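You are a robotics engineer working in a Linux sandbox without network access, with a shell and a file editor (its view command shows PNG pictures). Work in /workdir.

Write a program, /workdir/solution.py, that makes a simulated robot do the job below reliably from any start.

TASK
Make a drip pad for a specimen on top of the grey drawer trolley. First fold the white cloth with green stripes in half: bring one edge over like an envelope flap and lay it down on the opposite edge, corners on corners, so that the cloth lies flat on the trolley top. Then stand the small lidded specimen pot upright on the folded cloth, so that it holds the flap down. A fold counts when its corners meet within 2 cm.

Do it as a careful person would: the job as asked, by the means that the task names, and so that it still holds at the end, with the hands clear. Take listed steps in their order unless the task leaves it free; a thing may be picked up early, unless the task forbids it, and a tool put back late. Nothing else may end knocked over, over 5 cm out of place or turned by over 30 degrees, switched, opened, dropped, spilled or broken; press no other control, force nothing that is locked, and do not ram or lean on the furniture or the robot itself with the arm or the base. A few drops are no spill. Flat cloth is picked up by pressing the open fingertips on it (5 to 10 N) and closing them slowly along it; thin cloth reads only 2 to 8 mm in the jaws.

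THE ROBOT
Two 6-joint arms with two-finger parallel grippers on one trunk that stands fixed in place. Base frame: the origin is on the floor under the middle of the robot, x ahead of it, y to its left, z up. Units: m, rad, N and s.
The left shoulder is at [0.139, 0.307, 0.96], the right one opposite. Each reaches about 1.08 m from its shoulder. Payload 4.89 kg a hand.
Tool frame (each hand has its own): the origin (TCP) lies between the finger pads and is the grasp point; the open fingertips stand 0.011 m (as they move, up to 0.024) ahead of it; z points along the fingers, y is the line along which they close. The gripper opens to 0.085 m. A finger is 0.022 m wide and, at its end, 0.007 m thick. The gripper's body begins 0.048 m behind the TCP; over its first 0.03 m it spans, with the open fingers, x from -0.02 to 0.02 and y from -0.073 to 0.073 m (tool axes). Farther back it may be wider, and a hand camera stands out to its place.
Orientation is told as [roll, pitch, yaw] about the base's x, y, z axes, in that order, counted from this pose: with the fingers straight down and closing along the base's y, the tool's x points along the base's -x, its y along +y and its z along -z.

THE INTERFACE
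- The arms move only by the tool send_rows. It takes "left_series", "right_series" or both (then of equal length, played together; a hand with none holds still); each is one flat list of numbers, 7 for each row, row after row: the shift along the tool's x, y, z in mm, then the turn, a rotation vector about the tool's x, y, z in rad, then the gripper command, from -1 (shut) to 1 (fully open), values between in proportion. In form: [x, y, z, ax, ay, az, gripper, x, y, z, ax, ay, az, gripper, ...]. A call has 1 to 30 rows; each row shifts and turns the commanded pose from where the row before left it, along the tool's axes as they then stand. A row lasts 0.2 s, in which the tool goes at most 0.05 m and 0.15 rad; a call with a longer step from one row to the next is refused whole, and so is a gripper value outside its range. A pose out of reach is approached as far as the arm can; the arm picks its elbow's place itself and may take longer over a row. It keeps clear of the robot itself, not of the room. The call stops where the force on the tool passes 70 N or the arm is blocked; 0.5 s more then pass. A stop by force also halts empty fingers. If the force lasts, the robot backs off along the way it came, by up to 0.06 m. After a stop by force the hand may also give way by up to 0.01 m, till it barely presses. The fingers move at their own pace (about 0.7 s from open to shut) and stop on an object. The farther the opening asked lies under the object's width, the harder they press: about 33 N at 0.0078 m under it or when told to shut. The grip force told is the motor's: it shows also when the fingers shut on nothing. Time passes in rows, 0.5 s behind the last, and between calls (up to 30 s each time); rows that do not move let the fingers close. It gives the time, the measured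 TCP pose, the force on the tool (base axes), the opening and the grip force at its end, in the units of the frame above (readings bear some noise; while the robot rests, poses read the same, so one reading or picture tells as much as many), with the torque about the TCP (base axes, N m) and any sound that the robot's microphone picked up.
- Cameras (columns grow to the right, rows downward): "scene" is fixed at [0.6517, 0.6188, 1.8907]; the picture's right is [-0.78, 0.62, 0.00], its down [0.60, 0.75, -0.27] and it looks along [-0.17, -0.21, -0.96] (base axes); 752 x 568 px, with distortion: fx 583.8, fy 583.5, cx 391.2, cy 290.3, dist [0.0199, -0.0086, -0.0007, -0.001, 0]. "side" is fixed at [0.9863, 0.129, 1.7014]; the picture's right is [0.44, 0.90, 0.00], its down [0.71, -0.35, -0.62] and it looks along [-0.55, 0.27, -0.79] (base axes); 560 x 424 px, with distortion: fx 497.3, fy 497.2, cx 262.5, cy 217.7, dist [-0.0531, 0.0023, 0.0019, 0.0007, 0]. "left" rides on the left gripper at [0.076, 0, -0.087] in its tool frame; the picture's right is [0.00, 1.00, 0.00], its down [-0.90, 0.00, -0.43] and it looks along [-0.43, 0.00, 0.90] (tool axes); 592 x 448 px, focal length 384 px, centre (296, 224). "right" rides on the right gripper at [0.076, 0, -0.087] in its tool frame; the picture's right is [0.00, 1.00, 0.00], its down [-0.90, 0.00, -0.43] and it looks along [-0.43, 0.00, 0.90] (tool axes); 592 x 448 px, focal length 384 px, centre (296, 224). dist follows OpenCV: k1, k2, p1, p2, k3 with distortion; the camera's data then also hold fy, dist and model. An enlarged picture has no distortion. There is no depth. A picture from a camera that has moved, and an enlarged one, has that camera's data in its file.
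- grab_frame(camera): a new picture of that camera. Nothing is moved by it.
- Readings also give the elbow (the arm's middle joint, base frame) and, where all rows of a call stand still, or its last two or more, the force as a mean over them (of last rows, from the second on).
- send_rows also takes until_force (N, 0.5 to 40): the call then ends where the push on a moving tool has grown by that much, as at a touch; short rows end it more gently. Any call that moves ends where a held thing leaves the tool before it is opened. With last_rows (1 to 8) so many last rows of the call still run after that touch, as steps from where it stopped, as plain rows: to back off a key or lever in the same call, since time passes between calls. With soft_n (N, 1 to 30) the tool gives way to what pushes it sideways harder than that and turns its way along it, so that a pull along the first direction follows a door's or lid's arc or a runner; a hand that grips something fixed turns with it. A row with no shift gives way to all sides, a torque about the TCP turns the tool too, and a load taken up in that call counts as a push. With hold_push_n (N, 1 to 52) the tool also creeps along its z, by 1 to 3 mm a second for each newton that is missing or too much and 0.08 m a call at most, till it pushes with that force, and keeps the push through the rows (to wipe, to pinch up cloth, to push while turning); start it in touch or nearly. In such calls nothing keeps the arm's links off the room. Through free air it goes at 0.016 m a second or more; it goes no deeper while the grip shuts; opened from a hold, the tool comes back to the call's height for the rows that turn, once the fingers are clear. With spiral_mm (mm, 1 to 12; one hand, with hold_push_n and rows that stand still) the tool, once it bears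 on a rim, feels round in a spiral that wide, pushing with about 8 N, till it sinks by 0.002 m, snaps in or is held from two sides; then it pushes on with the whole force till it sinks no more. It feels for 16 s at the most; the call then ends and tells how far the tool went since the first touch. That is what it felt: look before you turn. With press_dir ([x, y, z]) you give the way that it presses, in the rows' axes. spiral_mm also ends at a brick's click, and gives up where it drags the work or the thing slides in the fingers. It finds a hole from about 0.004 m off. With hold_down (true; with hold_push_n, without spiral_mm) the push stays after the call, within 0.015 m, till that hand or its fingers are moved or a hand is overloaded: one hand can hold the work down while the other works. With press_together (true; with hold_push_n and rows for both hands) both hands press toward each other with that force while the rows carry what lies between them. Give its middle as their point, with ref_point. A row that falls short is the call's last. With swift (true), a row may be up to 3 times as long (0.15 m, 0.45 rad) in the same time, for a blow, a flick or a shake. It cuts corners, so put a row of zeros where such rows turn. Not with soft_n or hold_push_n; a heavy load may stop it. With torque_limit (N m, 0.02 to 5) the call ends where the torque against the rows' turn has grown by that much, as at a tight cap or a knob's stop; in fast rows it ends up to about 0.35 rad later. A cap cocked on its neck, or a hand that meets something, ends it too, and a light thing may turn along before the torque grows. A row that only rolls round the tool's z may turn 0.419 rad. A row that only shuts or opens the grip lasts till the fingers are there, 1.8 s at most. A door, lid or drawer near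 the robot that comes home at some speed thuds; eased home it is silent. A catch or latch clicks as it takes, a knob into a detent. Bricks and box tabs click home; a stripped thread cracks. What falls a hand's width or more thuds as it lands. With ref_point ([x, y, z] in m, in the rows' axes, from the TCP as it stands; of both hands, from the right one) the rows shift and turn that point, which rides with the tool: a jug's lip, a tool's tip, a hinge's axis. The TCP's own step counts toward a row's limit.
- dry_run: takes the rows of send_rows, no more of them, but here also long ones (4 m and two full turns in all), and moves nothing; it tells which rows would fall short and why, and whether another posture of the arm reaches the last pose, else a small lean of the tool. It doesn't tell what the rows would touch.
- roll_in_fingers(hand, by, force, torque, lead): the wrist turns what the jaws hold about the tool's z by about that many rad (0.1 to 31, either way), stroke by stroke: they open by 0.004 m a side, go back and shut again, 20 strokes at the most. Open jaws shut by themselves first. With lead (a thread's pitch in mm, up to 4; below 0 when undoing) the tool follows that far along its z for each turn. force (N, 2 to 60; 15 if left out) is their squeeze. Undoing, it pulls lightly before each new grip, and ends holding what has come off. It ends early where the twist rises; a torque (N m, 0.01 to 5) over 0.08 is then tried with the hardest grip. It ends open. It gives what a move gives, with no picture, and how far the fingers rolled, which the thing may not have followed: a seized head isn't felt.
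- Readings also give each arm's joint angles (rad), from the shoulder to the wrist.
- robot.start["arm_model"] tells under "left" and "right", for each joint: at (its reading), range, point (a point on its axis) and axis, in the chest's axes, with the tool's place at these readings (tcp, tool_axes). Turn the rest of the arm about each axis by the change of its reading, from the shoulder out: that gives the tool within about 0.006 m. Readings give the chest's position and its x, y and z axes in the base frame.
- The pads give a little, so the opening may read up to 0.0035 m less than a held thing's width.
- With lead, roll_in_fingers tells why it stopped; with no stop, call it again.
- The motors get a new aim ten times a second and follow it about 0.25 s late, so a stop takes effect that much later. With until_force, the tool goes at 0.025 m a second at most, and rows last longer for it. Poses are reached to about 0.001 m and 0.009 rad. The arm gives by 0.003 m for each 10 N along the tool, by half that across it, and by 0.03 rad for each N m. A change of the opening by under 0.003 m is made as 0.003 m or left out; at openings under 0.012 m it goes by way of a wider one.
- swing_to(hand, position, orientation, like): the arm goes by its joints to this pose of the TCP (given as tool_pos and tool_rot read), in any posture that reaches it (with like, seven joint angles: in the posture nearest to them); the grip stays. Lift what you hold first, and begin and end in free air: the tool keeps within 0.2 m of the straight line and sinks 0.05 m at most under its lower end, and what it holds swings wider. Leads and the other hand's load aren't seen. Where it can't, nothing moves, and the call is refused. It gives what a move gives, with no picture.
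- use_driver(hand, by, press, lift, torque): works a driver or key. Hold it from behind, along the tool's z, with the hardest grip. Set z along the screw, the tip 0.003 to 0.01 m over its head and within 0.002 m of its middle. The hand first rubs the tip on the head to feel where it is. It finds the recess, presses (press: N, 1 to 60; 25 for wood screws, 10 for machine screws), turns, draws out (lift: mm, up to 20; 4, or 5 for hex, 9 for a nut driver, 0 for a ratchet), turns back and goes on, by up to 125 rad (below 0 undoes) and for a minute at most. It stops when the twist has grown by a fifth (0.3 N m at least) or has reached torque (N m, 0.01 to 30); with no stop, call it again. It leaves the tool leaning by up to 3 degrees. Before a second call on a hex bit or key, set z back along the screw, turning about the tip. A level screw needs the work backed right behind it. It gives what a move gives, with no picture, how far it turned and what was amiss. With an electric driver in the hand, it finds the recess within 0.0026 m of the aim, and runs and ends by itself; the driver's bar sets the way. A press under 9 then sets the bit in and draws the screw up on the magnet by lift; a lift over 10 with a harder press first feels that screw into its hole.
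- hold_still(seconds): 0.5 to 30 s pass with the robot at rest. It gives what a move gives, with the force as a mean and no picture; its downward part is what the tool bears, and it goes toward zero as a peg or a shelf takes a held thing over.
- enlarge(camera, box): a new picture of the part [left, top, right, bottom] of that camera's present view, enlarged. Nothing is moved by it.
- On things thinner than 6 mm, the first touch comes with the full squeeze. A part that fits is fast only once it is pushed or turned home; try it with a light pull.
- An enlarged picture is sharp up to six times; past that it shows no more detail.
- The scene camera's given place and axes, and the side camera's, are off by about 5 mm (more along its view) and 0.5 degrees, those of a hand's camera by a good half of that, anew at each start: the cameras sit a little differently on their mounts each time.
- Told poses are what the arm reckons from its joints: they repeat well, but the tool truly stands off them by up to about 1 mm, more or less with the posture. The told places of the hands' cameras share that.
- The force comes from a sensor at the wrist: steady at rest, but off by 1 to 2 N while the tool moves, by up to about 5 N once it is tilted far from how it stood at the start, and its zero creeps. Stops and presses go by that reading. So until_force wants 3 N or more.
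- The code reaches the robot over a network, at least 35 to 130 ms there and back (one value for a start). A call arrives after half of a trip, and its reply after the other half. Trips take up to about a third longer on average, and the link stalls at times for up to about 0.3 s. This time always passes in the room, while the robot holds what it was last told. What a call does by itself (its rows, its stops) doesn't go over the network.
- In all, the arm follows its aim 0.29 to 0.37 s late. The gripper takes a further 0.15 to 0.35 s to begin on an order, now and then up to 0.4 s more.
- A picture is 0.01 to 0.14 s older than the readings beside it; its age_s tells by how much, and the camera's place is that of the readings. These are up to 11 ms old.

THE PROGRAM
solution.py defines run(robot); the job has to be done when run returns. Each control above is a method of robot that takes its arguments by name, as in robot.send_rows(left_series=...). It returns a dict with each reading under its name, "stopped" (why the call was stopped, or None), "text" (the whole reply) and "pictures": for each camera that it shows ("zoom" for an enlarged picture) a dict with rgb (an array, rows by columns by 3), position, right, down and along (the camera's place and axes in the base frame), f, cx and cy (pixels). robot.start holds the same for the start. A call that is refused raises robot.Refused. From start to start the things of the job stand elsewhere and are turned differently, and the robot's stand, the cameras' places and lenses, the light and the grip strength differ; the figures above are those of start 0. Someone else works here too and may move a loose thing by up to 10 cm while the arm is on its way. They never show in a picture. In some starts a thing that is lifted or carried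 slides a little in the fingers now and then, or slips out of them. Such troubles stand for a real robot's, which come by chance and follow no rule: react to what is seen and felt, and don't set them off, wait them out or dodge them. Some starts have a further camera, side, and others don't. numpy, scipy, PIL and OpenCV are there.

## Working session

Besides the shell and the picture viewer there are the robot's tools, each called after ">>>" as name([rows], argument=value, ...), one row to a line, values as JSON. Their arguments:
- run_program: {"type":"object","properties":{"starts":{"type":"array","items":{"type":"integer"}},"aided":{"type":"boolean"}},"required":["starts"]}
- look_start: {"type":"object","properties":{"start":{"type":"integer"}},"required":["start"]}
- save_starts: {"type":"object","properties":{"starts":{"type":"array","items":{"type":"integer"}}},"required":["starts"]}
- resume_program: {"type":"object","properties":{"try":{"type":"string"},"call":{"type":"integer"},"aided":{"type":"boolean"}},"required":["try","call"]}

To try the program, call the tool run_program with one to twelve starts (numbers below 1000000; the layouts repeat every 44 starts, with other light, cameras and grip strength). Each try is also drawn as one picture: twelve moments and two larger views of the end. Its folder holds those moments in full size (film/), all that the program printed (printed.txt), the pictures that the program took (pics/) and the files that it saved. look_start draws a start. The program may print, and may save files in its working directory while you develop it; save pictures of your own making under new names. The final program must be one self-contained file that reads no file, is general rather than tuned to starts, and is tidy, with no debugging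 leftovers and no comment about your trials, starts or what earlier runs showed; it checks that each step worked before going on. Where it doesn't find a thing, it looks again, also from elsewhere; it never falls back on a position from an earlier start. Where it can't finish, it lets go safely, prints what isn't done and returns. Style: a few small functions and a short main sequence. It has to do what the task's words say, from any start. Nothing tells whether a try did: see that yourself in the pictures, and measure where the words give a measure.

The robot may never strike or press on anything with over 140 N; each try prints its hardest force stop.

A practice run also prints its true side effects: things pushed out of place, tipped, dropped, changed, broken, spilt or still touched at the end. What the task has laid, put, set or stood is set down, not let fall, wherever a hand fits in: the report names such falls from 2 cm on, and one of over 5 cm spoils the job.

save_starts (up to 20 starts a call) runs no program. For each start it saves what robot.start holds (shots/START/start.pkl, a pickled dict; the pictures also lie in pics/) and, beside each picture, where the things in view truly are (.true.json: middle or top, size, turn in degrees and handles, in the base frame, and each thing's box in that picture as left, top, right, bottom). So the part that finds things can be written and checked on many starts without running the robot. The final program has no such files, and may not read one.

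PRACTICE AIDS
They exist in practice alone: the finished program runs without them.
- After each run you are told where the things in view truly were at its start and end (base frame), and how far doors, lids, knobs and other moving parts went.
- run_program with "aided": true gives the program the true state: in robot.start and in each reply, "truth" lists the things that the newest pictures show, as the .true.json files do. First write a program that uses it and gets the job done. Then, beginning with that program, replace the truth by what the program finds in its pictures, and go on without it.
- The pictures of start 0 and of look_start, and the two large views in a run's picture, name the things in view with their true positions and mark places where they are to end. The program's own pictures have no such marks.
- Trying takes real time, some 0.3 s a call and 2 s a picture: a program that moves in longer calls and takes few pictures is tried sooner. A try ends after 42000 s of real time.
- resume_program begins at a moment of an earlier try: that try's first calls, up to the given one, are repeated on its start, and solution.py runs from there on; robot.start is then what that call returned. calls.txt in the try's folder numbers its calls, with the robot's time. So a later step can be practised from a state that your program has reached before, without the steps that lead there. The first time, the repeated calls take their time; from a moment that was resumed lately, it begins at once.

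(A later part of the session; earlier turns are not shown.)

View /workdir/dev/m0.png

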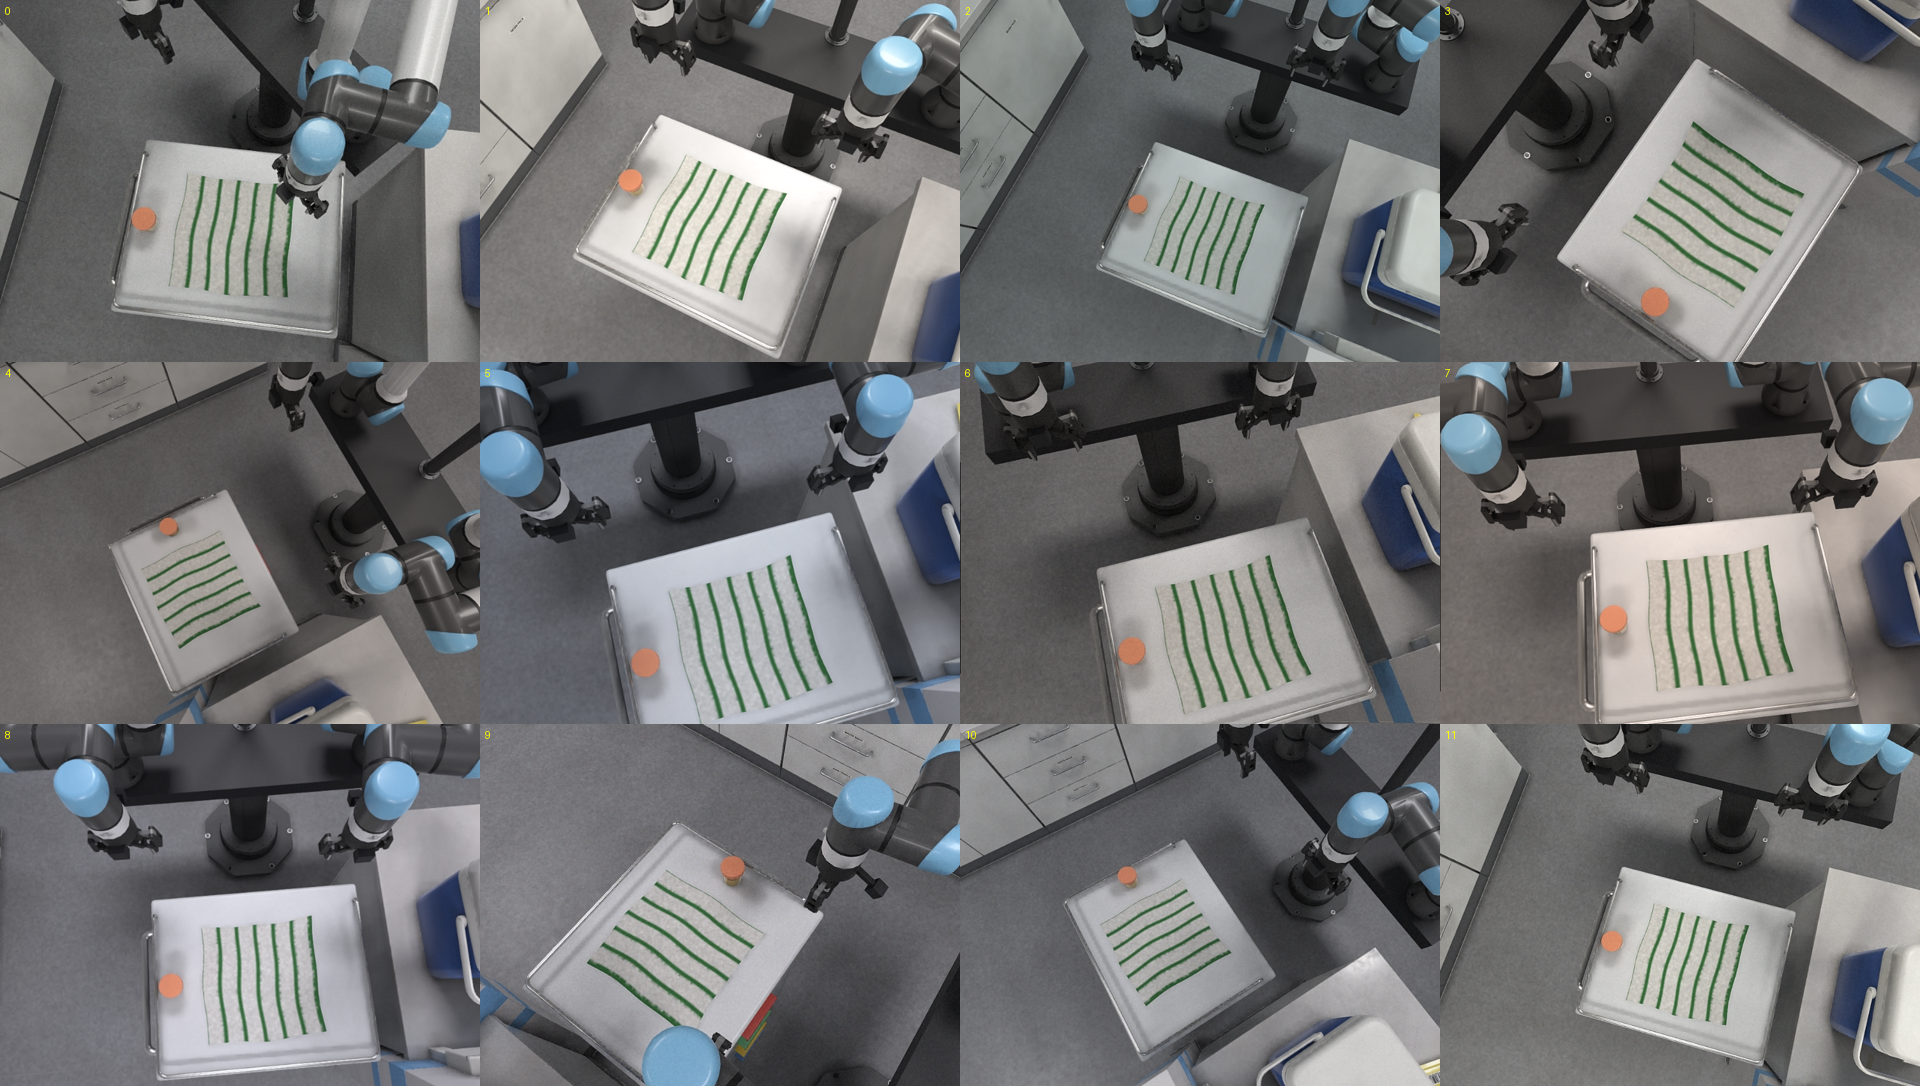

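View /workdir/dev/m1.png

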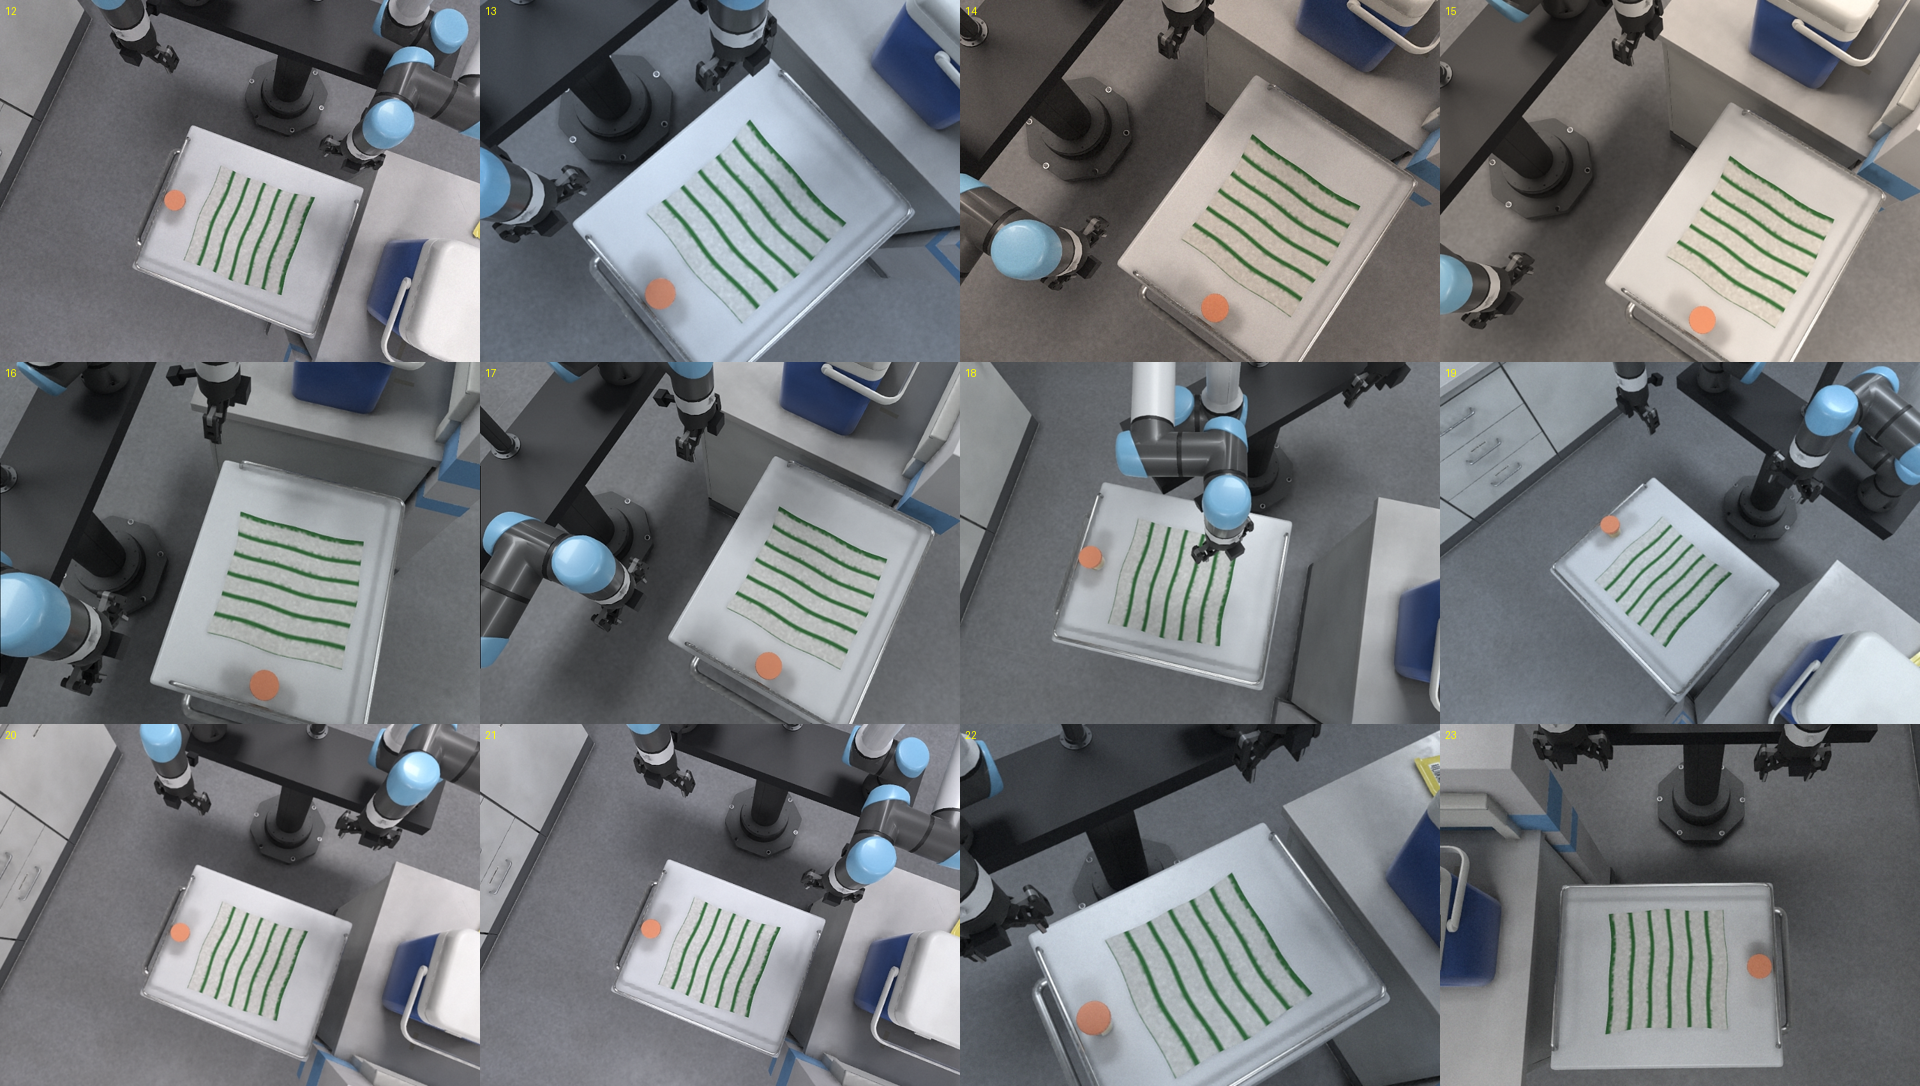

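View /workdir/dev/m2.png

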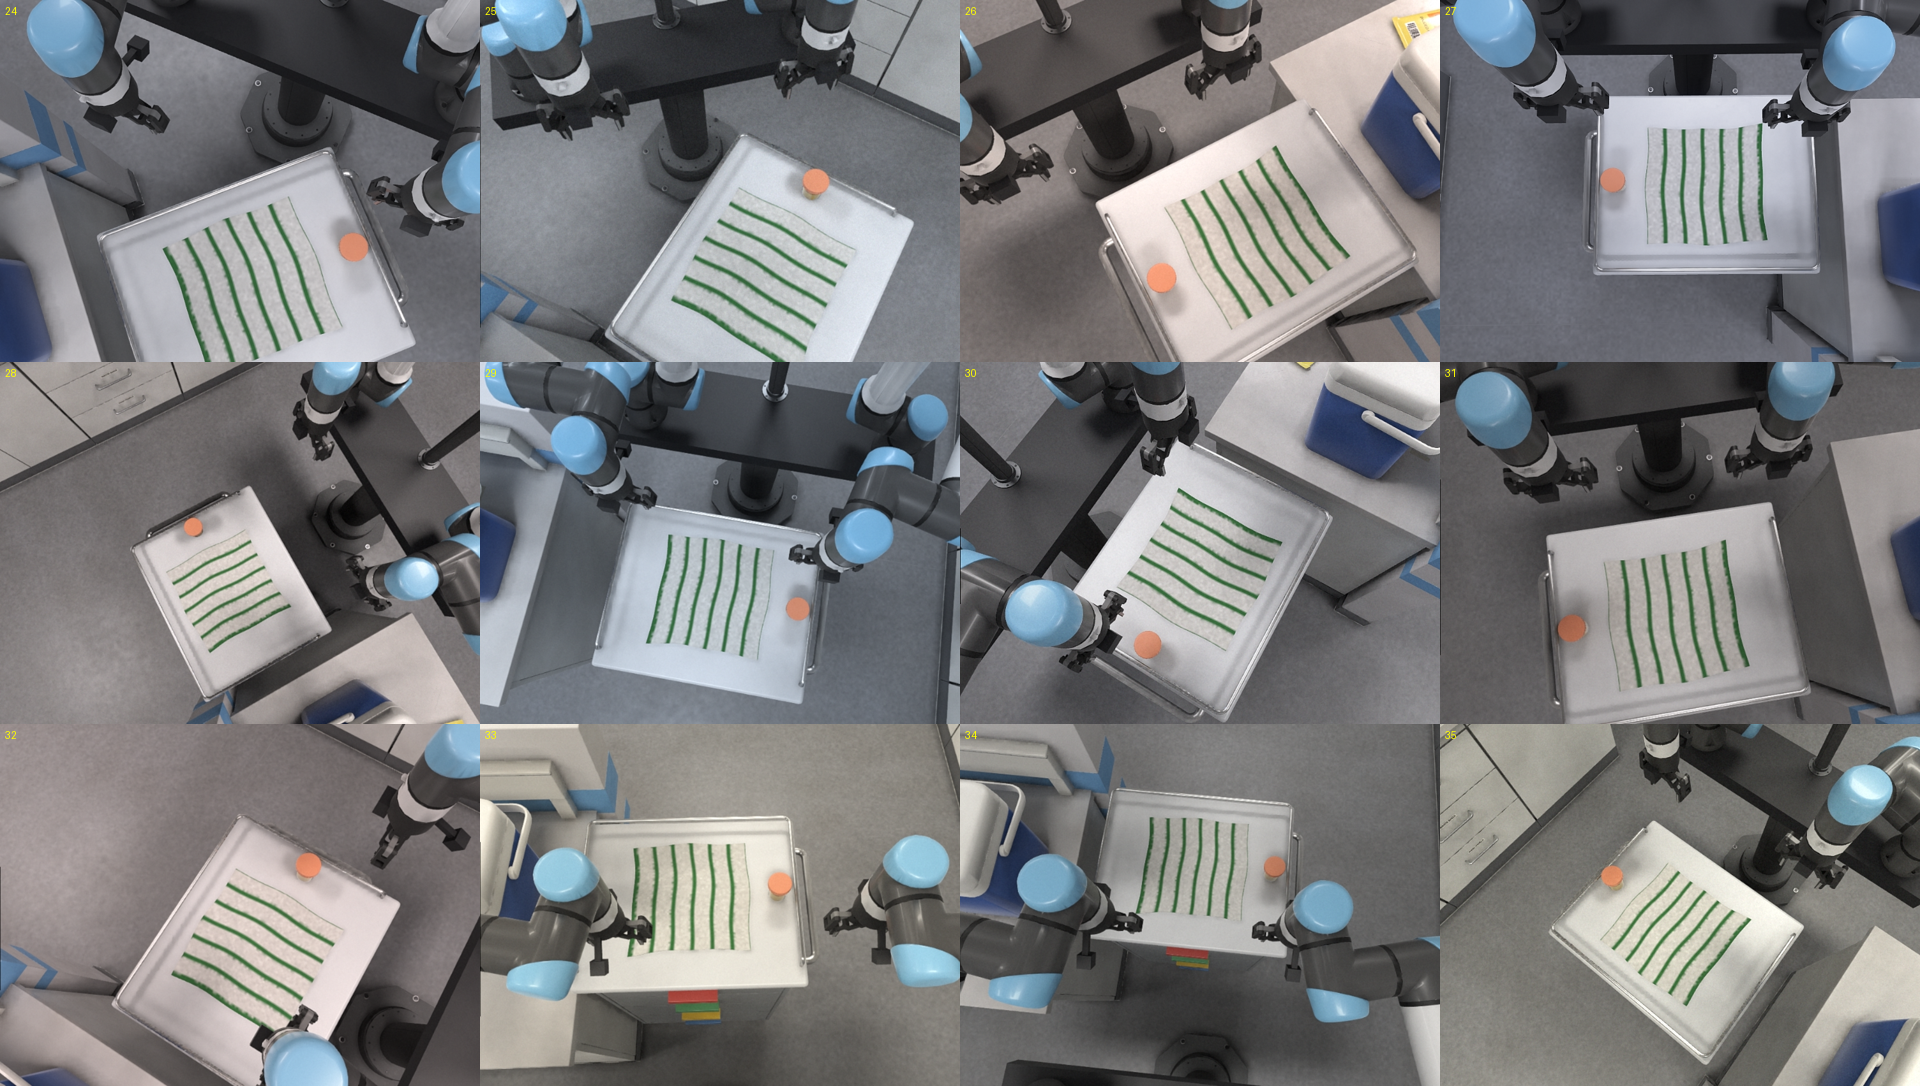

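View /workdir/dev/m3.png

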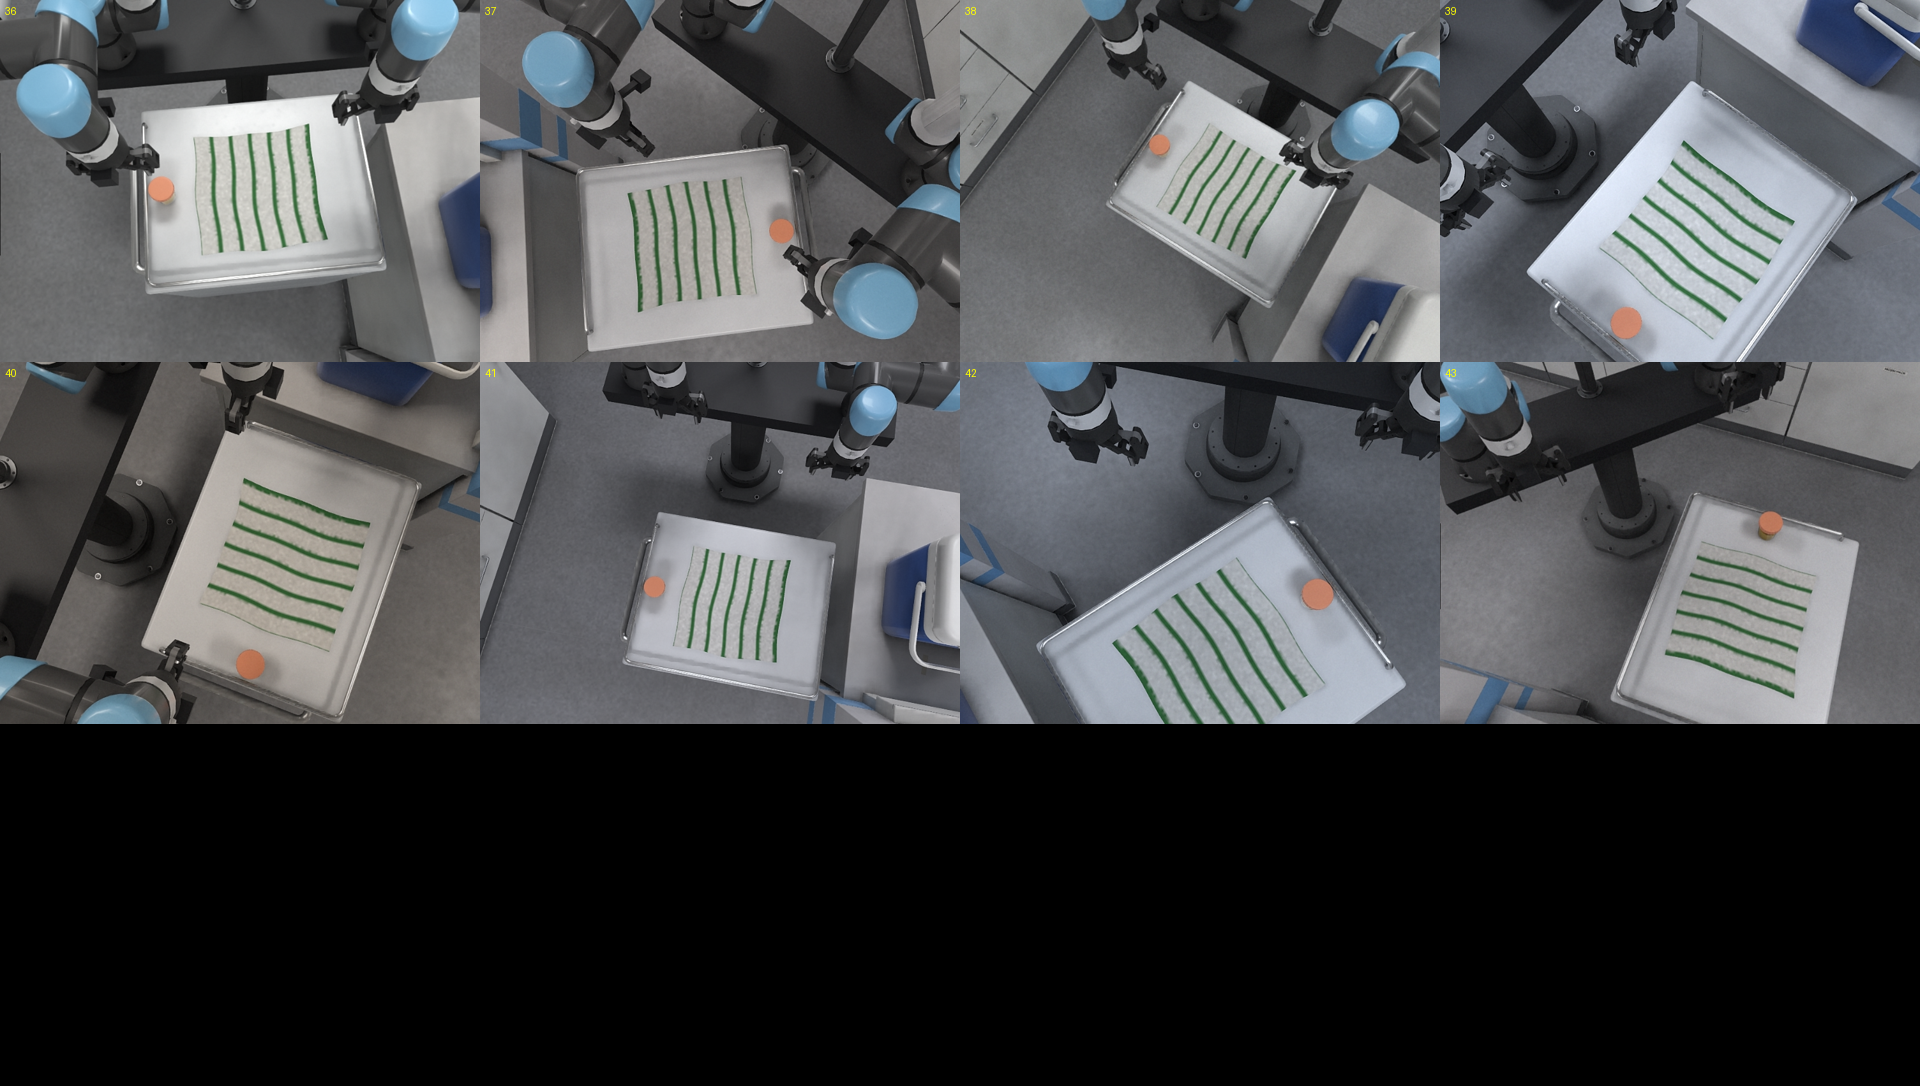

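```bash
cd /workdir; cat > dev/lib0.py <<'E'
import numpy as np, cv2, time
from scipy.spatial.transform import Rotation as Rot
np.set_printoptions(precision=4, suppress=True, linewidth=200)
DOWN = np.diag([-1.0, 1.0, -1.0])
UP = np.array([0, 0, 1.0])
def unit(v): return np.asarray(v, float) / np.linalg.norm(v)
def rot(axis, a): return Rot.from_rotvec(unit(axis) * a).as_matrix()
class Bot:
    def __init__(s, robot):
        s.r = robot; s.last = robot.start
        s.grip = {h: float(np.clip(robot.start[h + '_gripper_width'] / 0.085 * 2 - 1, -1, 1)) for h in ('left', 'right')}
    def pose(s, h):
        return np.array(s.last[h + '_tool_pos']), Rot.from_euler('xyz', s.last[h + '_tool_rot']).as_matrix() @ DOWN
    def show(s, tag=''):
        r = s.last
        print(f"[{tag}] t={r['clock']:.1f} stop={r['stopped']}")
        for h in ('left', 'right'):
            print('   ', h, r[h + '_tool_pos'], r[h + '_tool_rot'], 'F', r[h + '_ft_force'], 'w', r[h + '_gripper_width'], r[h + '_grasp_force'])
        s.truth()
    def truth(s):
        for t in s.last.get('truth', []) or []:
            if 'cloth' in t['name']: print('    cloth', {k: v for k, v in t.items() if k not in ('name', 'box', 'corners')})
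    def send(s, rows, **kw):
        s.last = s.r.send_rows(**{h + '_series': [float(x) for x in np.ravel(v)] for h, v in rows.items()}, **kw)
        return s.last
    def path(s, paths, grips=None, **kw):
        """paths: hand -> list of (p,R)"""
        n = len(next(iter(paths.values())))
        rows = {}
        for h, pts in paths.items():
            p, R = s.pose(h); out = []
            for i, (q, Q) in enumerate(pts):
                g = s.grip[h] if not grips or h not in grips else grips[h][i]
                out.append([*(R.T @ (q - p) * 1000), *Rot.from_matrix(R.T @ Q).as_rotvec(), g]); p, R = q, Q
            rows[h] = out; s.grip[h] = out[-1][-1]
        for i in range(0, n, 30):
            s.send({h: v[i:i + 30] for h, v in rows.items()}, **kw)
            if s.last['stopped']: break
        return s.last
    def move(s, goals, step=0.04, turn=0.13, width=None, **kw):
        n = 1
        for h, (q, Q) in goals.items():
            p, R = s.pose(h)
            n = max(n, int(np.ceil(np.linalg.norm(q - p) / step)), int(np.ceil(Rot.from_matrix(R.T @ Q).magnitude() / turn)))
        paths = {}
        for h, (q, Q) in goals.items():
            p, R = s.pose(h); w = Rot.from_matrix(R.T @ Q).as_rotvec()
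            paths[h] = [(p + (q - p) * k / n, R @ Rot.from_rotvec(w * k / n).as_matrix()) for k in range(1, n + 1)]
            if width is not None: s.grip[h] = width / 0.085 * 2 - 1
        return s.path(paths, **kw)
    def jaws(s, hands, width, n=1, **kw):
        g = width / 0.085 * 2 - 1
        rows = {h: [[0] * 6 + [x] for x in np.linspace(s.grip[h], g, n + 1)[1:]] for h in hands}
        for h in hands: s.grip[h] = g
        return s.send(rows, **kw)
def things(r):
    T = {}
    for t in r['truth']:
        T[t['name']] = t
    return T
def project(pic, P):
    P = np.atleast_2d(P) - pic['position']
    c = np.stack([P @ pic['right'], P @ pic['down'], P @ pic['along']], 1)
    K = np.array([[pic['f'], 0, pic['cx']], [0, pic.get('fy', pic['f']), pic['cy']], [0, 0, 1.0]])
    return cv2.projectPoints(c, np.zeros(3), np.zeros(3), K, np.array(pic.get('dist', np.zeros(5)), float))[0][:, 0]
def zoom(b, cam, P, rad, name):
    pic = b.r.start['pictures'][cam] if cam in b.r.start['pictures'] else b.r.grab_frame(camera=cam)['pictures'][cam]
    u = project(pic, P)[0]; r = rad * pic['f'] / np.linalg.norm(P - pic['position'])
    H, W = pic['rgb'].shape[:2]
    box = [int(max(0, u[0] - r * 1.3)), int(max(0, u[1] - r)), int(min(W, u[0] + r * 1.3)), int(min(H, u[1] + r))]
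    try:
        z = b.r.enlarge(camera=cam, box=box)
    except Exception as e:
        print('zoom failed', e); return
    cv2.imwrite(name + '.png', z['pictures']['zoom']['rgb'][..., ::-1])
    if 'truth' in z: b.last = dict(b.last, truth=z['truth'])
    return z
def snap(b, cam, name):
    z = b.r.grab_frame(camera=cam)
    cv2.imwrite(name + '.png', z['pictures'][cam]['rgb'][..., ::-1])
    if 'truth' in z: b.last = dict(b.last, truth=z['truth'])
    return z
E
cat > dev/e1.py <<'E'
def run(robot):
    b = Bot(robot); T = things(robot.start)
    print(robot.start['truth'])
    C = np.array(T['cleaning cloth']['own_corners']); mid = C.mean(0)
    zoom(b, 'side', np.array(T['urine pot']['centre']), 0.1, 'a_pot_side')
    zoom(b, 'scene', np.array(T['urine pot']['centre']), 0.1, 'a_pot_scene')
    zoom(b, 'scene', mid, 0.2, 'a_cloth')
    L, R, FR, FL = C
    e = unit(L - R); d = unit(FL + FR - L - R)
    yaw = np.arctan2(d[1], d[0]); Q = rot(UP, yaw) @ DOWN
    W = 0.04
    g = {'left': L - e * (W / 2 + 0.012) + d * 0.012, 'right': R + e * (W / 2 + 0.012) + d * 0.012}
    b.move({h: (p + UP * 0.05, Q) for h, p in g.items()}, width=W); b.show('above')
    print(b.last['text'], b.last['pictures'].keys())
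    b.move({h: (p + UP * 0.005, Q) for h, p in g.items()}, step=0.005, until_force=4); b.show('touch')
    print(b.last['text'])
    b.jaws(g, W, n=3, hold_push_n=7); b.show('press')
    print(b.last['text'])
    b.jaws(g, 0.0, n=12, hold_push_n=7); b.show('closed')
    print(b.last['text'])
    snap(b, 'left', 'b_left'); zoom(b, 'side', g['right'], 0.08, 'b_side')
    b.move({h: (b.pose(h)[0] + UP * 0.05 + d * 0.02, Q) for h in g}, step=0.01); b.show('lift')
    snap(b, 'left', 'c_left'); zoom(b, 'side', g['right'], 0.1, 'c_side'); b.truth()
    p0 = {h: b.pose(h)[0] for h in g}
    b.move({h: (g[h] + UP * 0.11 + d * 0.14, Q) for h in g}, step=0.015); b.show('top')
    zoom(b, 'side', mid, 0.2, 'd_side'); b.truth()
    b.move({h: (g[h] + UP * 0.07 + d * 0.24, Q) for h in g}, step=0.015)
    b.move({h: (g[h] + UP * 0.03 + d * 0.285, Q) for h in g}, step=0.01); b.show('down')
    zoom(b, 'side', mid + d * 0.08, 0.2, 'e_side'); snap(b, 'left', 'e_left'); b.truth()
    b.jaws(g, 0.04, n=5); b.show('open')
    b.move({h: (b.pose(h)[0] + UP * 0.1, Q) for h in g}, step=0.015); b.show('up')
    b.move({h: (b.pose(h)[0] + UP * 0.1 - d * 0.3, Q) for h in g}); b.show('back')
    zoom(b, 'side', mid + d * 0.08, 0.2, 'f_side'); zoom(b, 'scene', mid + d * 0.08, 0.2, 'f_scene'); b.truth()
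E
cat dev/lib0.py dev/e1.py > solution.py
```

```text
(no output)
```

>>> run_program(starts=[40], aided=true)

```text
start 40: the program ran to its end; ended at 33 s after 23 calls; force stops 0; side effects: none; picture: runs/004_start40/film.png
truly, at the start (base frame, m): cleaning cloth middle [0.677, 0.024, 0.916], its own corners [[0.516, 0.177, 0.917], [0.525, -0.125, 0.918], [0.828, -0.123, 0.917], [0.82, 0.179, 0.917]], 100% lying open; sample trolley top top [0.676, 0.025, 0.915], turned -90.0 degrees; urine pot middle [0.674, -0.2, 0.949], turned 0.0 degrees; top sample trolley drawer middle [0.57, 0.025, 0.783], slid to 0.0 (shut 0.0, open 0.355)
truly, at the end (base frame, m): cleaning cloth middle [0.779, 0.025, 0.918], its own corners [[0.795, 0.169, 0.921], [0.815, -0.117, 0.929], [0.828, -0.126, 0.917], [0.831, 0.177, 0.916]], 46% lying open; sample trolley top top [0.676, 0.025, 0.915], turned -90.0 degrees; urine pot middle [0.674, -0.2, 0.949], turned 0.0 degrees; top sample trolley drawer middle [0.57, 0.025, 0.783], slid to 0.0 (shut 0.0, open 0.355)
truly, parts that move: top sample trolley drawer slides from 0 (shut) to 355 (open) mm: 0 at the start, 0 to 0 on the way, 0 at the end; second sample trolley drawer slides from 0 (shut) to 355 (open) mm: 0 at the start, 0 to 0 on the way, 0 at the end
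eft [0.6694, 0.1446, 1.0267] [-0.003, 0.004, 0.003] F [-0.4, -9.7, -0.4] w 0.0021 40.6
    right [0.6752, -0.0904, 1.0282] [0.003, 0.005, 0.007] F [-1.0, 9.6, -1.2] w 0.0021 40.3
    cloth {'centre': [0.715, 0.025, 0.94], 'top_z': 1.011, 'own_corners': [[0.652, 0.156, 0.987], [0.665, -0.108, 0.997], [0.822, -0.125, 0.917], [0.818, 0.178, 0.917]], 'lies_open': 0.58}
    cloth {'centre': [0.715, 0.025, 0.94], 'top_z': 1.011, 'own_corners': [[0.652, 0.156, 0.987], [0.665, -0.108, 0.997], [0.822, -0.125, 0.917], [0.818, 0.178, 0.917]], 'lies_open': 0.58}
[down] t=23.3 stop=None
    left [0.8142, 0.1464, 0.947] [-0.001, 0.0, 0.003] F [-0.2, -14.0, 0.2] w 0.0021 40.8
    right [0.8215, -0.0912, 0.9468] [0.005, -0.007, 0.009] F [-1.0, 14.1, -0.4] w 0.0021 40.3
    cloth {'centre': [0.779, 0.026, 0.918], 'top_z': 0.932, 'own_corners': [[0.793, 0.16, 0.919], [0.811, -0.108, 0.927], [0.829, -0.124, 0.917], [0.83, 0.178, 0.916]], 'lies_open': 0.46}
    cloth {'centre': [0.779, 0.026, 0.918], 'top_z': 0.932, 'own_corners': [[0.793, 0.16, 0.919], [0.811, -0.108, 0.927], [0.829, -0.124, 0.917], [0.83, 0.178, 0.916]], 'lies_open': 0.46}
[open] t=28.3 stop=None
    left [0.8141, 0.1432, 0.9467] [-0.009, 0.0, 0.0] F [0.0, 0.1, -0.1] w 0.04 0.1
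    right [0.8204, -0.0872, 0.9462] [0.012, -0.005, 0.012] F [-0.4, -0.2, -0.7] w 0.0395 0.1
    cloth {'centre': [0.779, 0.025, 0.918], 'top_z': 0.929, 'own_corners': [[0.795, 0.17, 0.921], [0.818, -0.121, 0.927], [0.828, -0.126, 0.916], [0.831, 0.177, 0.916]], 'lies_open': 0.46}
[up] t=30.7 stop=None
    left [0.8144, 0.1495, 1.0471] [0.026, -0.002, 0.017] F [-0.6, -0.4, 0.0] w 0.04 0.1
    right [0.8224, -0.0951, 1.0472] [-0.021, -0.004, -0.005] F [-1.1, 0.0, -1.0] w 0.0395 0.0
    cloth {'centre': [0.779, 0.025, 0.918], 'top_z': 0.931, 'own_corners': [[0.795, 0.169, 0.921], [0.815, -0.117, 0.929], [0.828, -0.126, 0.917], [0.831, 0.177, 0.916]], 'lies_open': 0.46}
[back] t=33.0 stop=None
    left [0.5144, 0.1482, 1.1474] [0.0, 0.0, 0.007] F [-0.1, 0.1, 0.0] w 0.04 0.2
    right [0.522, -0.0969, 1.1482] [-0.005, 0.004, 0.005] F [-1.3, 0.0, -0.3] w 0.0395 0.0
    cloth {'centre': [0.779, 0.025, 0.918], 'top_z': 0.931, 'own_corners': [[0.795, 0.169, 0.921], [0.815, -0.117, 0.929], [0.828, -0.126, 0.917], [0.831, 0.177, 0.916]], 'lies_open': 0.46}
    cloth {'centre': [0.779, 0.025, 0.918], 'top_z': 0.931, 'own_corners': [[0.795, 0.169, 0.921], [0.815, -0.117, 0.929], [0.828, -0.126, 0.917], [0.831, 0.177, 0.916]], 'lies_open': 0.46}
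```

```bash
cd /workdir; ls runs/004_start40 runs/004_start40/pics | head -70; head -c 7000 runs/004_start40/printed.txt; cat runs/004_start40/calls.txt | cut -c1-150
```

```text
runs/004_start40:
a_cloth.png
a_pot_scene.png
a_pot_side.png
b_left.png
b_side.png
c_left.png
c_side.png
calls.txt
d_side.png
e_left.png
e_side.png
f_scene.png
f_side.png
film
film.png
pics
printed.txt
solution.py

runs/004_start40/pics:
000_left.json
000_left.png
000_right.json
000_right.png
000_scene.json
000_scene.png
000_side.json
000_side.png
001_zoom.json
001_zoom.png
002_zoom.json
002_zoom.png
003_zoom.json
003_zoom.png
010_left.json
010_left.png
011_zoom.json
011_zoom.png
013_left.json
013_left.png
014_zoom.json
014_zoom.png
017_zoom.json
017_zoom.png
020_zoom.json
020_zoom.png
021_left.json
021_left.png
026_zoom.json
026_zoom.png
027_zoom.json
027_zoom.png
[{'name': 'cleaning cloth', 'centre': [0.677, 0.024, 0.916], 'corners': [[0.82, 0.179, 0.917], [0.516, 0.177, 0.917], [0.525, -0.125, 0.918], [0.828, -0.123, 0.917]], 'top_z': 0.918, 'own_corners': [[0.516, 0.177, 0.917], [0.525, -0.125, 0.918], [0.828, -0.123, 0.917], [0.82, 0.179, 0.917]], 'lies_open': 1.0}, {'name': 'sample trolley top', 'top': [0.676, 0.025, 0.915], 'size': [0.522, 0.41], 'yaw': -90.0}, {'name': 'urine pot', 'centre': [0.674, -0.2, 0.949], 'size': [0.058, 0.058, 0.069], 'yaw': 0.0, 'tilt': 0, 'foot_top_z': [0.915, 0.984]}, {'name': 'top sample trolley drawer', 'centre': [0.57, 0.025, 0.783], 'handles': [[0.422, 0.025, 0.802]], 'moves': 'slides', 'axis': [-1.0, 0.0, 0.0], 'now': 0.0, 'shut_open': [0.0, 0.355]}]
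[above] t=2.6 stop=None
    left [0.5285, 0.145, 0.967] [0.0, 0.005, 0.01] F [0.1, 0.1, 0.2] w 0.04 0.0
    right [0.5365, -0.0929, 0.9674] [0.0, 0.0, 0.002] F [-0.9, -1.1, -0.2] w 0.04 0.3
    cloth {'centre': [0.677, 0.024, 0.916], 'top_z': 0.918, 'own_corners': [[0.516, 0.177, 0.917], [0.525, -0.125, 0.918], [0.828, -0.123, 0.917], [0.82, 0.179, 0.917]], 'lies_open': 1.0}
clock: 2.6
left_tool_pos: [0.5285, 0.145, 0.967]
left_tool_rot: [0.0, 0.005, 0.01]
left_ft_force: [0.1, 0.1, 0.2]
left_ft_torque: [-0.02, 0.0, 0.01]
left_gripper_width: 0.04
left_grasp_force: 0.0
left_joint angles: [0.281, 0.175, 0.0, 1.841, 2.012, 1.569, 0.291]
left_elbow: [0.1291, 0.393, 1.3791]
right_tool_pos: [0.5365, -0.0929, 0.9674]
right_tool_rot: [0.0, 0.0, 0.002]
right_ft_force: [-0.9, -1.1, -0.2]
right_ft_torque: [0.16, -0.14, 0.02]
right_gripper_width: 0.04
right_grasp_force: 0.3
right_joint angles: [0.368, 0.251, 0.0, 1.747, 1.997, 1.571, 0.365]
right_elbow: [0.1558, -0.3757, 1.372]
left joints allow a turn about the tool's z of: [3.316, -2.618]
right joints allow a turn about the tool's z of: [2.618, -3.316]
chest position: [-0.0001, -0.0, 0.9598]
chest axes: [[1.0, 0.0, 0.0], [0.0, 1.0, 0.0], [0.0, 0.0, 1.0]] dict_keys([])
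[touch] t=4.8 stop=stopped in row 8 (left hand): the force on the tool changed by as much as was asked; the commanded pose now lies on the row's line, as far along as the tool got
    left [0.5299, 0.1449, 0.9389] [0.002, -0.003, 0.0] F [0.3, 0.2, 2.4] w 0.04 0.1
    right [0.536, -0.0932, 0.9391] [0.002, 0.0, 0.01] F [-0.4, -0.5, 1.7] w 0.04 0.2
    cloth {'centre': [0.677, 0.024, 0.916], 'top_z': 0.918, 'own_corners': [[0.517, 0.177, 0.916], [0.524, -0.125, 0.916], [0.828, -0.123, 0.917], [0.82, 0.179, 0.917]], 'lies_open': 1.0}
clock: 4.8
left_tool_pos: [0.5299, 0.1449, 0.9389]
left_tool_rot: [0.002, -0.003, 0.0]
left_ft_force: [0.3, 0.2, 2.4]
left_ft_torque: [-0.02, -0.01, -0.01]
left_gripper_width: 0.04
left_grasp_force: 0.1
left_joint angles: [0.283, 0.208, 0.0, 1.885, 2.094, 1.574, 0.283]
left_elbow: [0.142, 0.3889, 1.376]
right_tool_pos: [0.536, -0.0932, 0.9391]
right_tool_rot: [0.002, 0.0, 0.01]
right_ft_force: [-0.4, -0.5, 1.7]
right_ft_torque: [0.03, -0.1, 0.01]
right_gripper_width: 0.04
right_grasp_force: 0.2
right_joint angles: [0.367, 0.279, 0.0, 1.791, 2.072, 1.569, 0.356]
right_elbow: [0.167, -0.371, 1.3689]
left joints allow a turn about the tool's z of: [3.316, -2.618]
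right joints allow a turn about the tool's z of: [2.618, -3.316]
chest position: [-0.0001, -0.0, 0.9598]
chest axes: [[1.0, 0.0, 0.0], [0.0, 1.0, 0.0], [0.0, 0.0, 1.0]]
stopped in row 8 (left hand): the force on the tool changed by as much as was asked; the commanded pose now lies on the row's line, as far along as the tool got
[press] t=6.2 stop=None
    left [0.53, 0.1449, 0.9386] [0.002, -0.005, 0.002] F [-0.5, 0.8, 7.5] w 0.04 0.5
    right [0.536, -0.0932, 0.9389] [0.002, -0.002, 0.01] F [-1.4, -1.0, 7.9] w 0.0403 0.7
    cloth {'centre': [0.677, 0.024, 0.916], 'top_z': 0.918, 'own_corners': [[0.517, 0.177, 0.915], [0.525, -0.125, 0.916], [0.828, -0.123, 0.917], [0.82, 0.179, 0.917]], 'lies_open': 1.0}
clock: 6.2
left_tool_pos: [0.53, 0.1449, 0.9386]
left_tool_rot: [0.002, -0.005, 0.002]
left_ft_force: [-0.5, 0.8, 7.5]
left_mean force: [-0.25, 0.44, 5.58]
left_ft_torque: [-0.04, 0.0, -0.01]
left_gripper_width: 0.04
left_grasp_force: 0.5
left_joint angles: [0.283, 0.208, 0.0, 1.887, 2.098, 1.574, 0.283]
left_elbow: [0.142, 0.3889, 1.376]
right_tool_pos: [0.536, -0.0932, 0.9389]
right_tool_rot: [0.002, -0.002, 0.01]
right_ft_force: [-1.4, -1.0, 7.9]
right_mean force: [-1.19, -1.0, 6.09]
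right_ft_torque: [0.04, -0.09, 0.0]
right_gripper_width: 0.0403
right_grasp_force: 0.7
right_joint angles: [0.367, 0.279, 0.0, 1.792, 2.075, 1.569, 0.356]
right_elbow: [0.1671, -0.3709, 1.3679]
left joints allow a turn about the tool's z of: [3.316, -2.618]
right joints allow a turn about the tool's z of: [2.618, -3.316]
chest position: [-0.0004, -0.0, 0.9598]
chest axes: [[1.0, 0.0, 0.0003], [0.0, 1.0, 0.0], [-0.0003, 0.0, 1.0]]
[closed] t=13.4 stop=None
    left [0.5292, 0.1422, 0.9406] [-0.007, -0.009, 0.0] F [-0.3, -6.4, 6.2] w 0.0021 41.1
    right [0.5355, -0.0909, 0.9401] [0.005, -0.007, 0.014] F [0.3, 5.9, 5.4] w 0.0021 41.2
    cloth {'centre': [0.673, 0.024, 0.916], 'top_z': 0.925, 'own_corners': [[0.515, 0.159, 0.918], [0.524, -0.107, 0.917], [0.822, -0.125, 0.917], [0.815, 0.178, 0.917]], 'lies_open': 0.98}
clock: 13.4
left_tool_pos: [0.5292, 0.1422, 0.9406]
left_tool_rot: [-0.007, -0.009, 0.0]
left_ft_force: [-0.3, -6.4, 6.2]
left_mean force: [-0.05, -2.27, 7.22]
left_ft_torque: [-0.16, -0.08, -0.05]
left_gripper_width: 0.0021
left_grasp_force: 41.1
left_joint angles: [0.283, 0.204, 0.0, 1.887, 2.101, 1.567, 0.283]
left_elbow: [0.1402, 0.3888, 1.3761]
right_tool_pos: [0.5355, -0.0909, 0.9401]
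right_tool_rot: [0.005, -0.007, 0.014]
right_ft_force: [0.3, 5.9, 5.4]
right_mean force: [0.02, 1.85, 7.22]
right_ft_torque: [0.14, -0.05, 0.04]
right_gripper_width: 0.0021
right_grasp_force: 41.2
right_joint angles: [0.37, 0.278, 0.0, 1.792, 2.077, 1.569, 0.356]
right_elbow: [0.1659, -0.371, 1.3692]
left joints allow a turn about the tool's z of: [3.316, -2.618]
right joints allow a turn about the tool's z of: [2.618, -3.316]
chest position: [-0.0003, -0.0, 0.9598]
chest axes: [[1.0, 0.0, 0.0002], [0.0, 1.0, 0.0], [-0.0002, 0.0, 1.0]]
[lift] t=15.7 stop=None
    left [0.549, 0.1428, 0.9867] [-0.002, 0.003, 0.009] F [0.0, -6.5, -0.5] w 0.0021 41.0
    right [0.5557, -0.0904, 0.9864] [0.002, 0.008, 0.003] F [0.0, 5.9, -1.0] w 0.0021 40.7
    cloth {'centre': [0.677, 0.024, 0.925], 'top_z': 0.97, 'own_corners': [[0.531, 0.158, 0.951], [0.545, -0.107, 0.954], [0.822, -0.125, 0.917], [0.818, 0.178, 0.917]], 'lies_open': 0.93}
    cloth {'centre': [0.677, 0.024, 0.925], 'top_z': 0.97, 'own_corners': [[0.531, 0.158, 0.952], [0.545, -0.107, 0.954], [0.822, -0.125, 0.917], [0.818, 0.178, 0.917]], 'lies_open': 0.93}
[top] t=18.6 stop=None
    left [0.6694, 0.1446, 1.0267] [-0.003, 0.004, 0.003] F [-0.4, -9.7, -0.4] w 0.0021 40.6
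    right [0.6752, -0.0904, 1.0282] [0.003, 0.005, 0.007] F [-1.0, 9.6, -1.2] w 0.0021 40.3
    cloth {'centre': [0.715, 0.025, 0.94], 'top_z': 1.011, '1 0.1 s enlarge
2 0.2 s enlarge
3 0.4 s enlarge
4 2.6 s send_rows
5 4.8 s send_rows
6 6.2 s send_rows
7 13.4 s send_rows
8 13.5 s grab_frame
9 13.6 s enlarge
10 15.7 s send_rows
11 15.7 s grab_frame
12 15.9 s enlarge
13 18.6 s send_rows
14 18.7 s enlarge
15 21.1 s send_rows
16 23.3 s send_rows
17 23.4 s enlarge
18 23.5 s grab_frame
19 28.3 s send_rows
20 30.7 s send_rows
21 33.0 s send_rows
22 33.1 s enlarge
23 33.3 s enlarge
```

View /workdir/runs/004_start40/film.png

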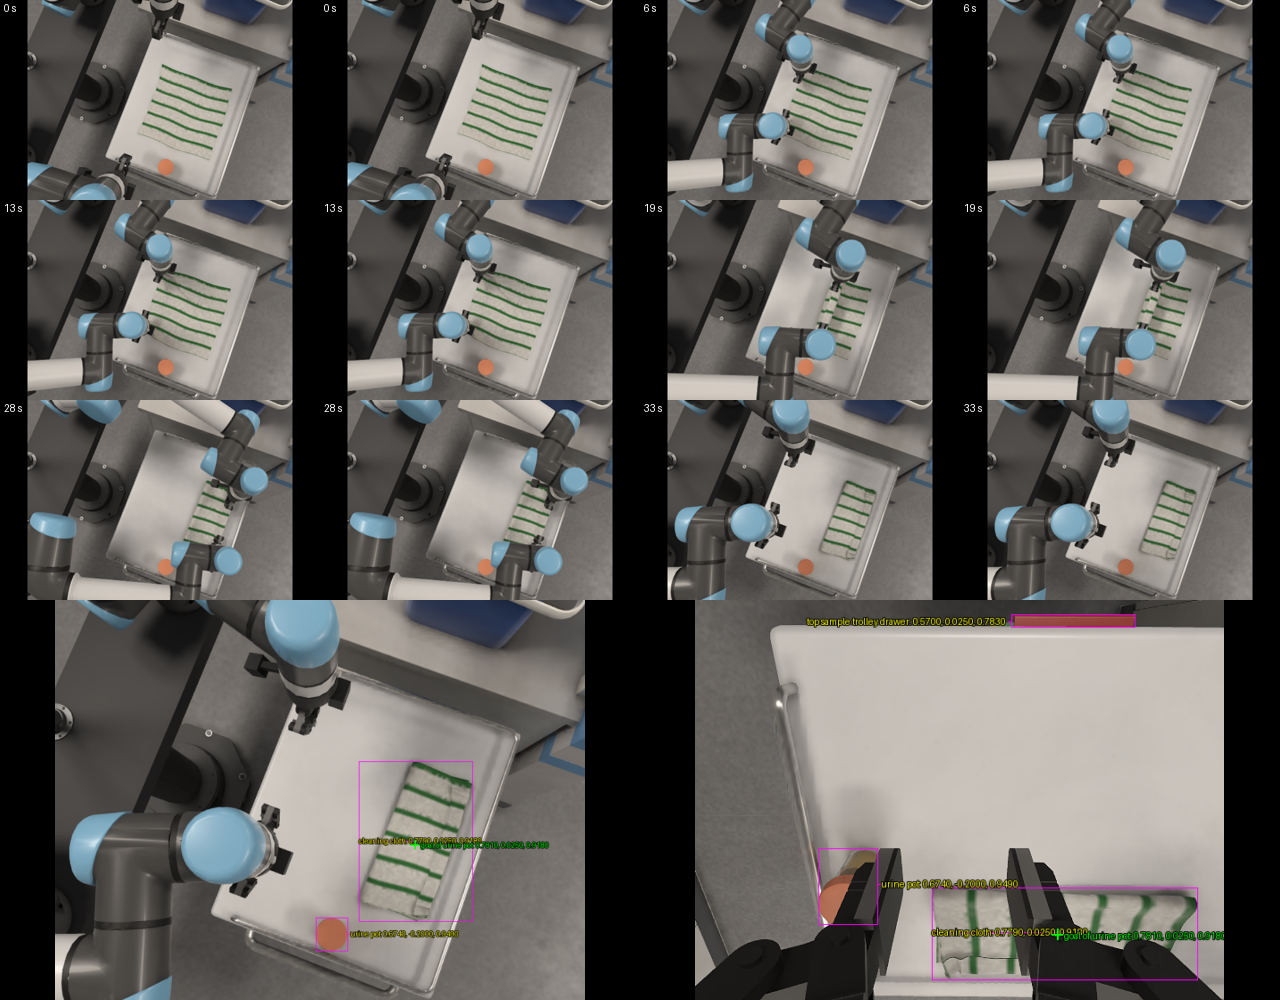

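```bash
cd /workdir; cat > dev/mont.py <<'E'
import sys
from PIL import Image, ImageDraw
import os
def mont(files,out,cols=3,w=600):
    ims=[Image.open(f).convert('RGB') for f in files]
    h=int(w*0.76); rows=(len(ims)+cols-1)//cols
    W=Image.new('RGB',(cols*w,rows*h))
    for i,(im,f) in enumerate(zip(ims,files)):
        s=min(w/im.width,h/im.height); im=im.resize((int(im.width*s),int(im.height*s)),Image.LANCZOS)
        ImageDraw.Draw(im).text((4,4),'/'.join(f.split('/')[-3:]).replace('runs/',''),fill=(255,255,0))
        W.paste(im,((i%cols)*w,(i//cols)*h))
    W.save(out)
if __name__=='__main__':
    mont(sys.argv[3:],'/workdir/dev/m.png',int(sys.argv[1]),int(sys.argv[2]))
E
python3 dev/mont.py 4 460 runs/004_start40/[a-f]_*.png
```

```text
(no output)
```

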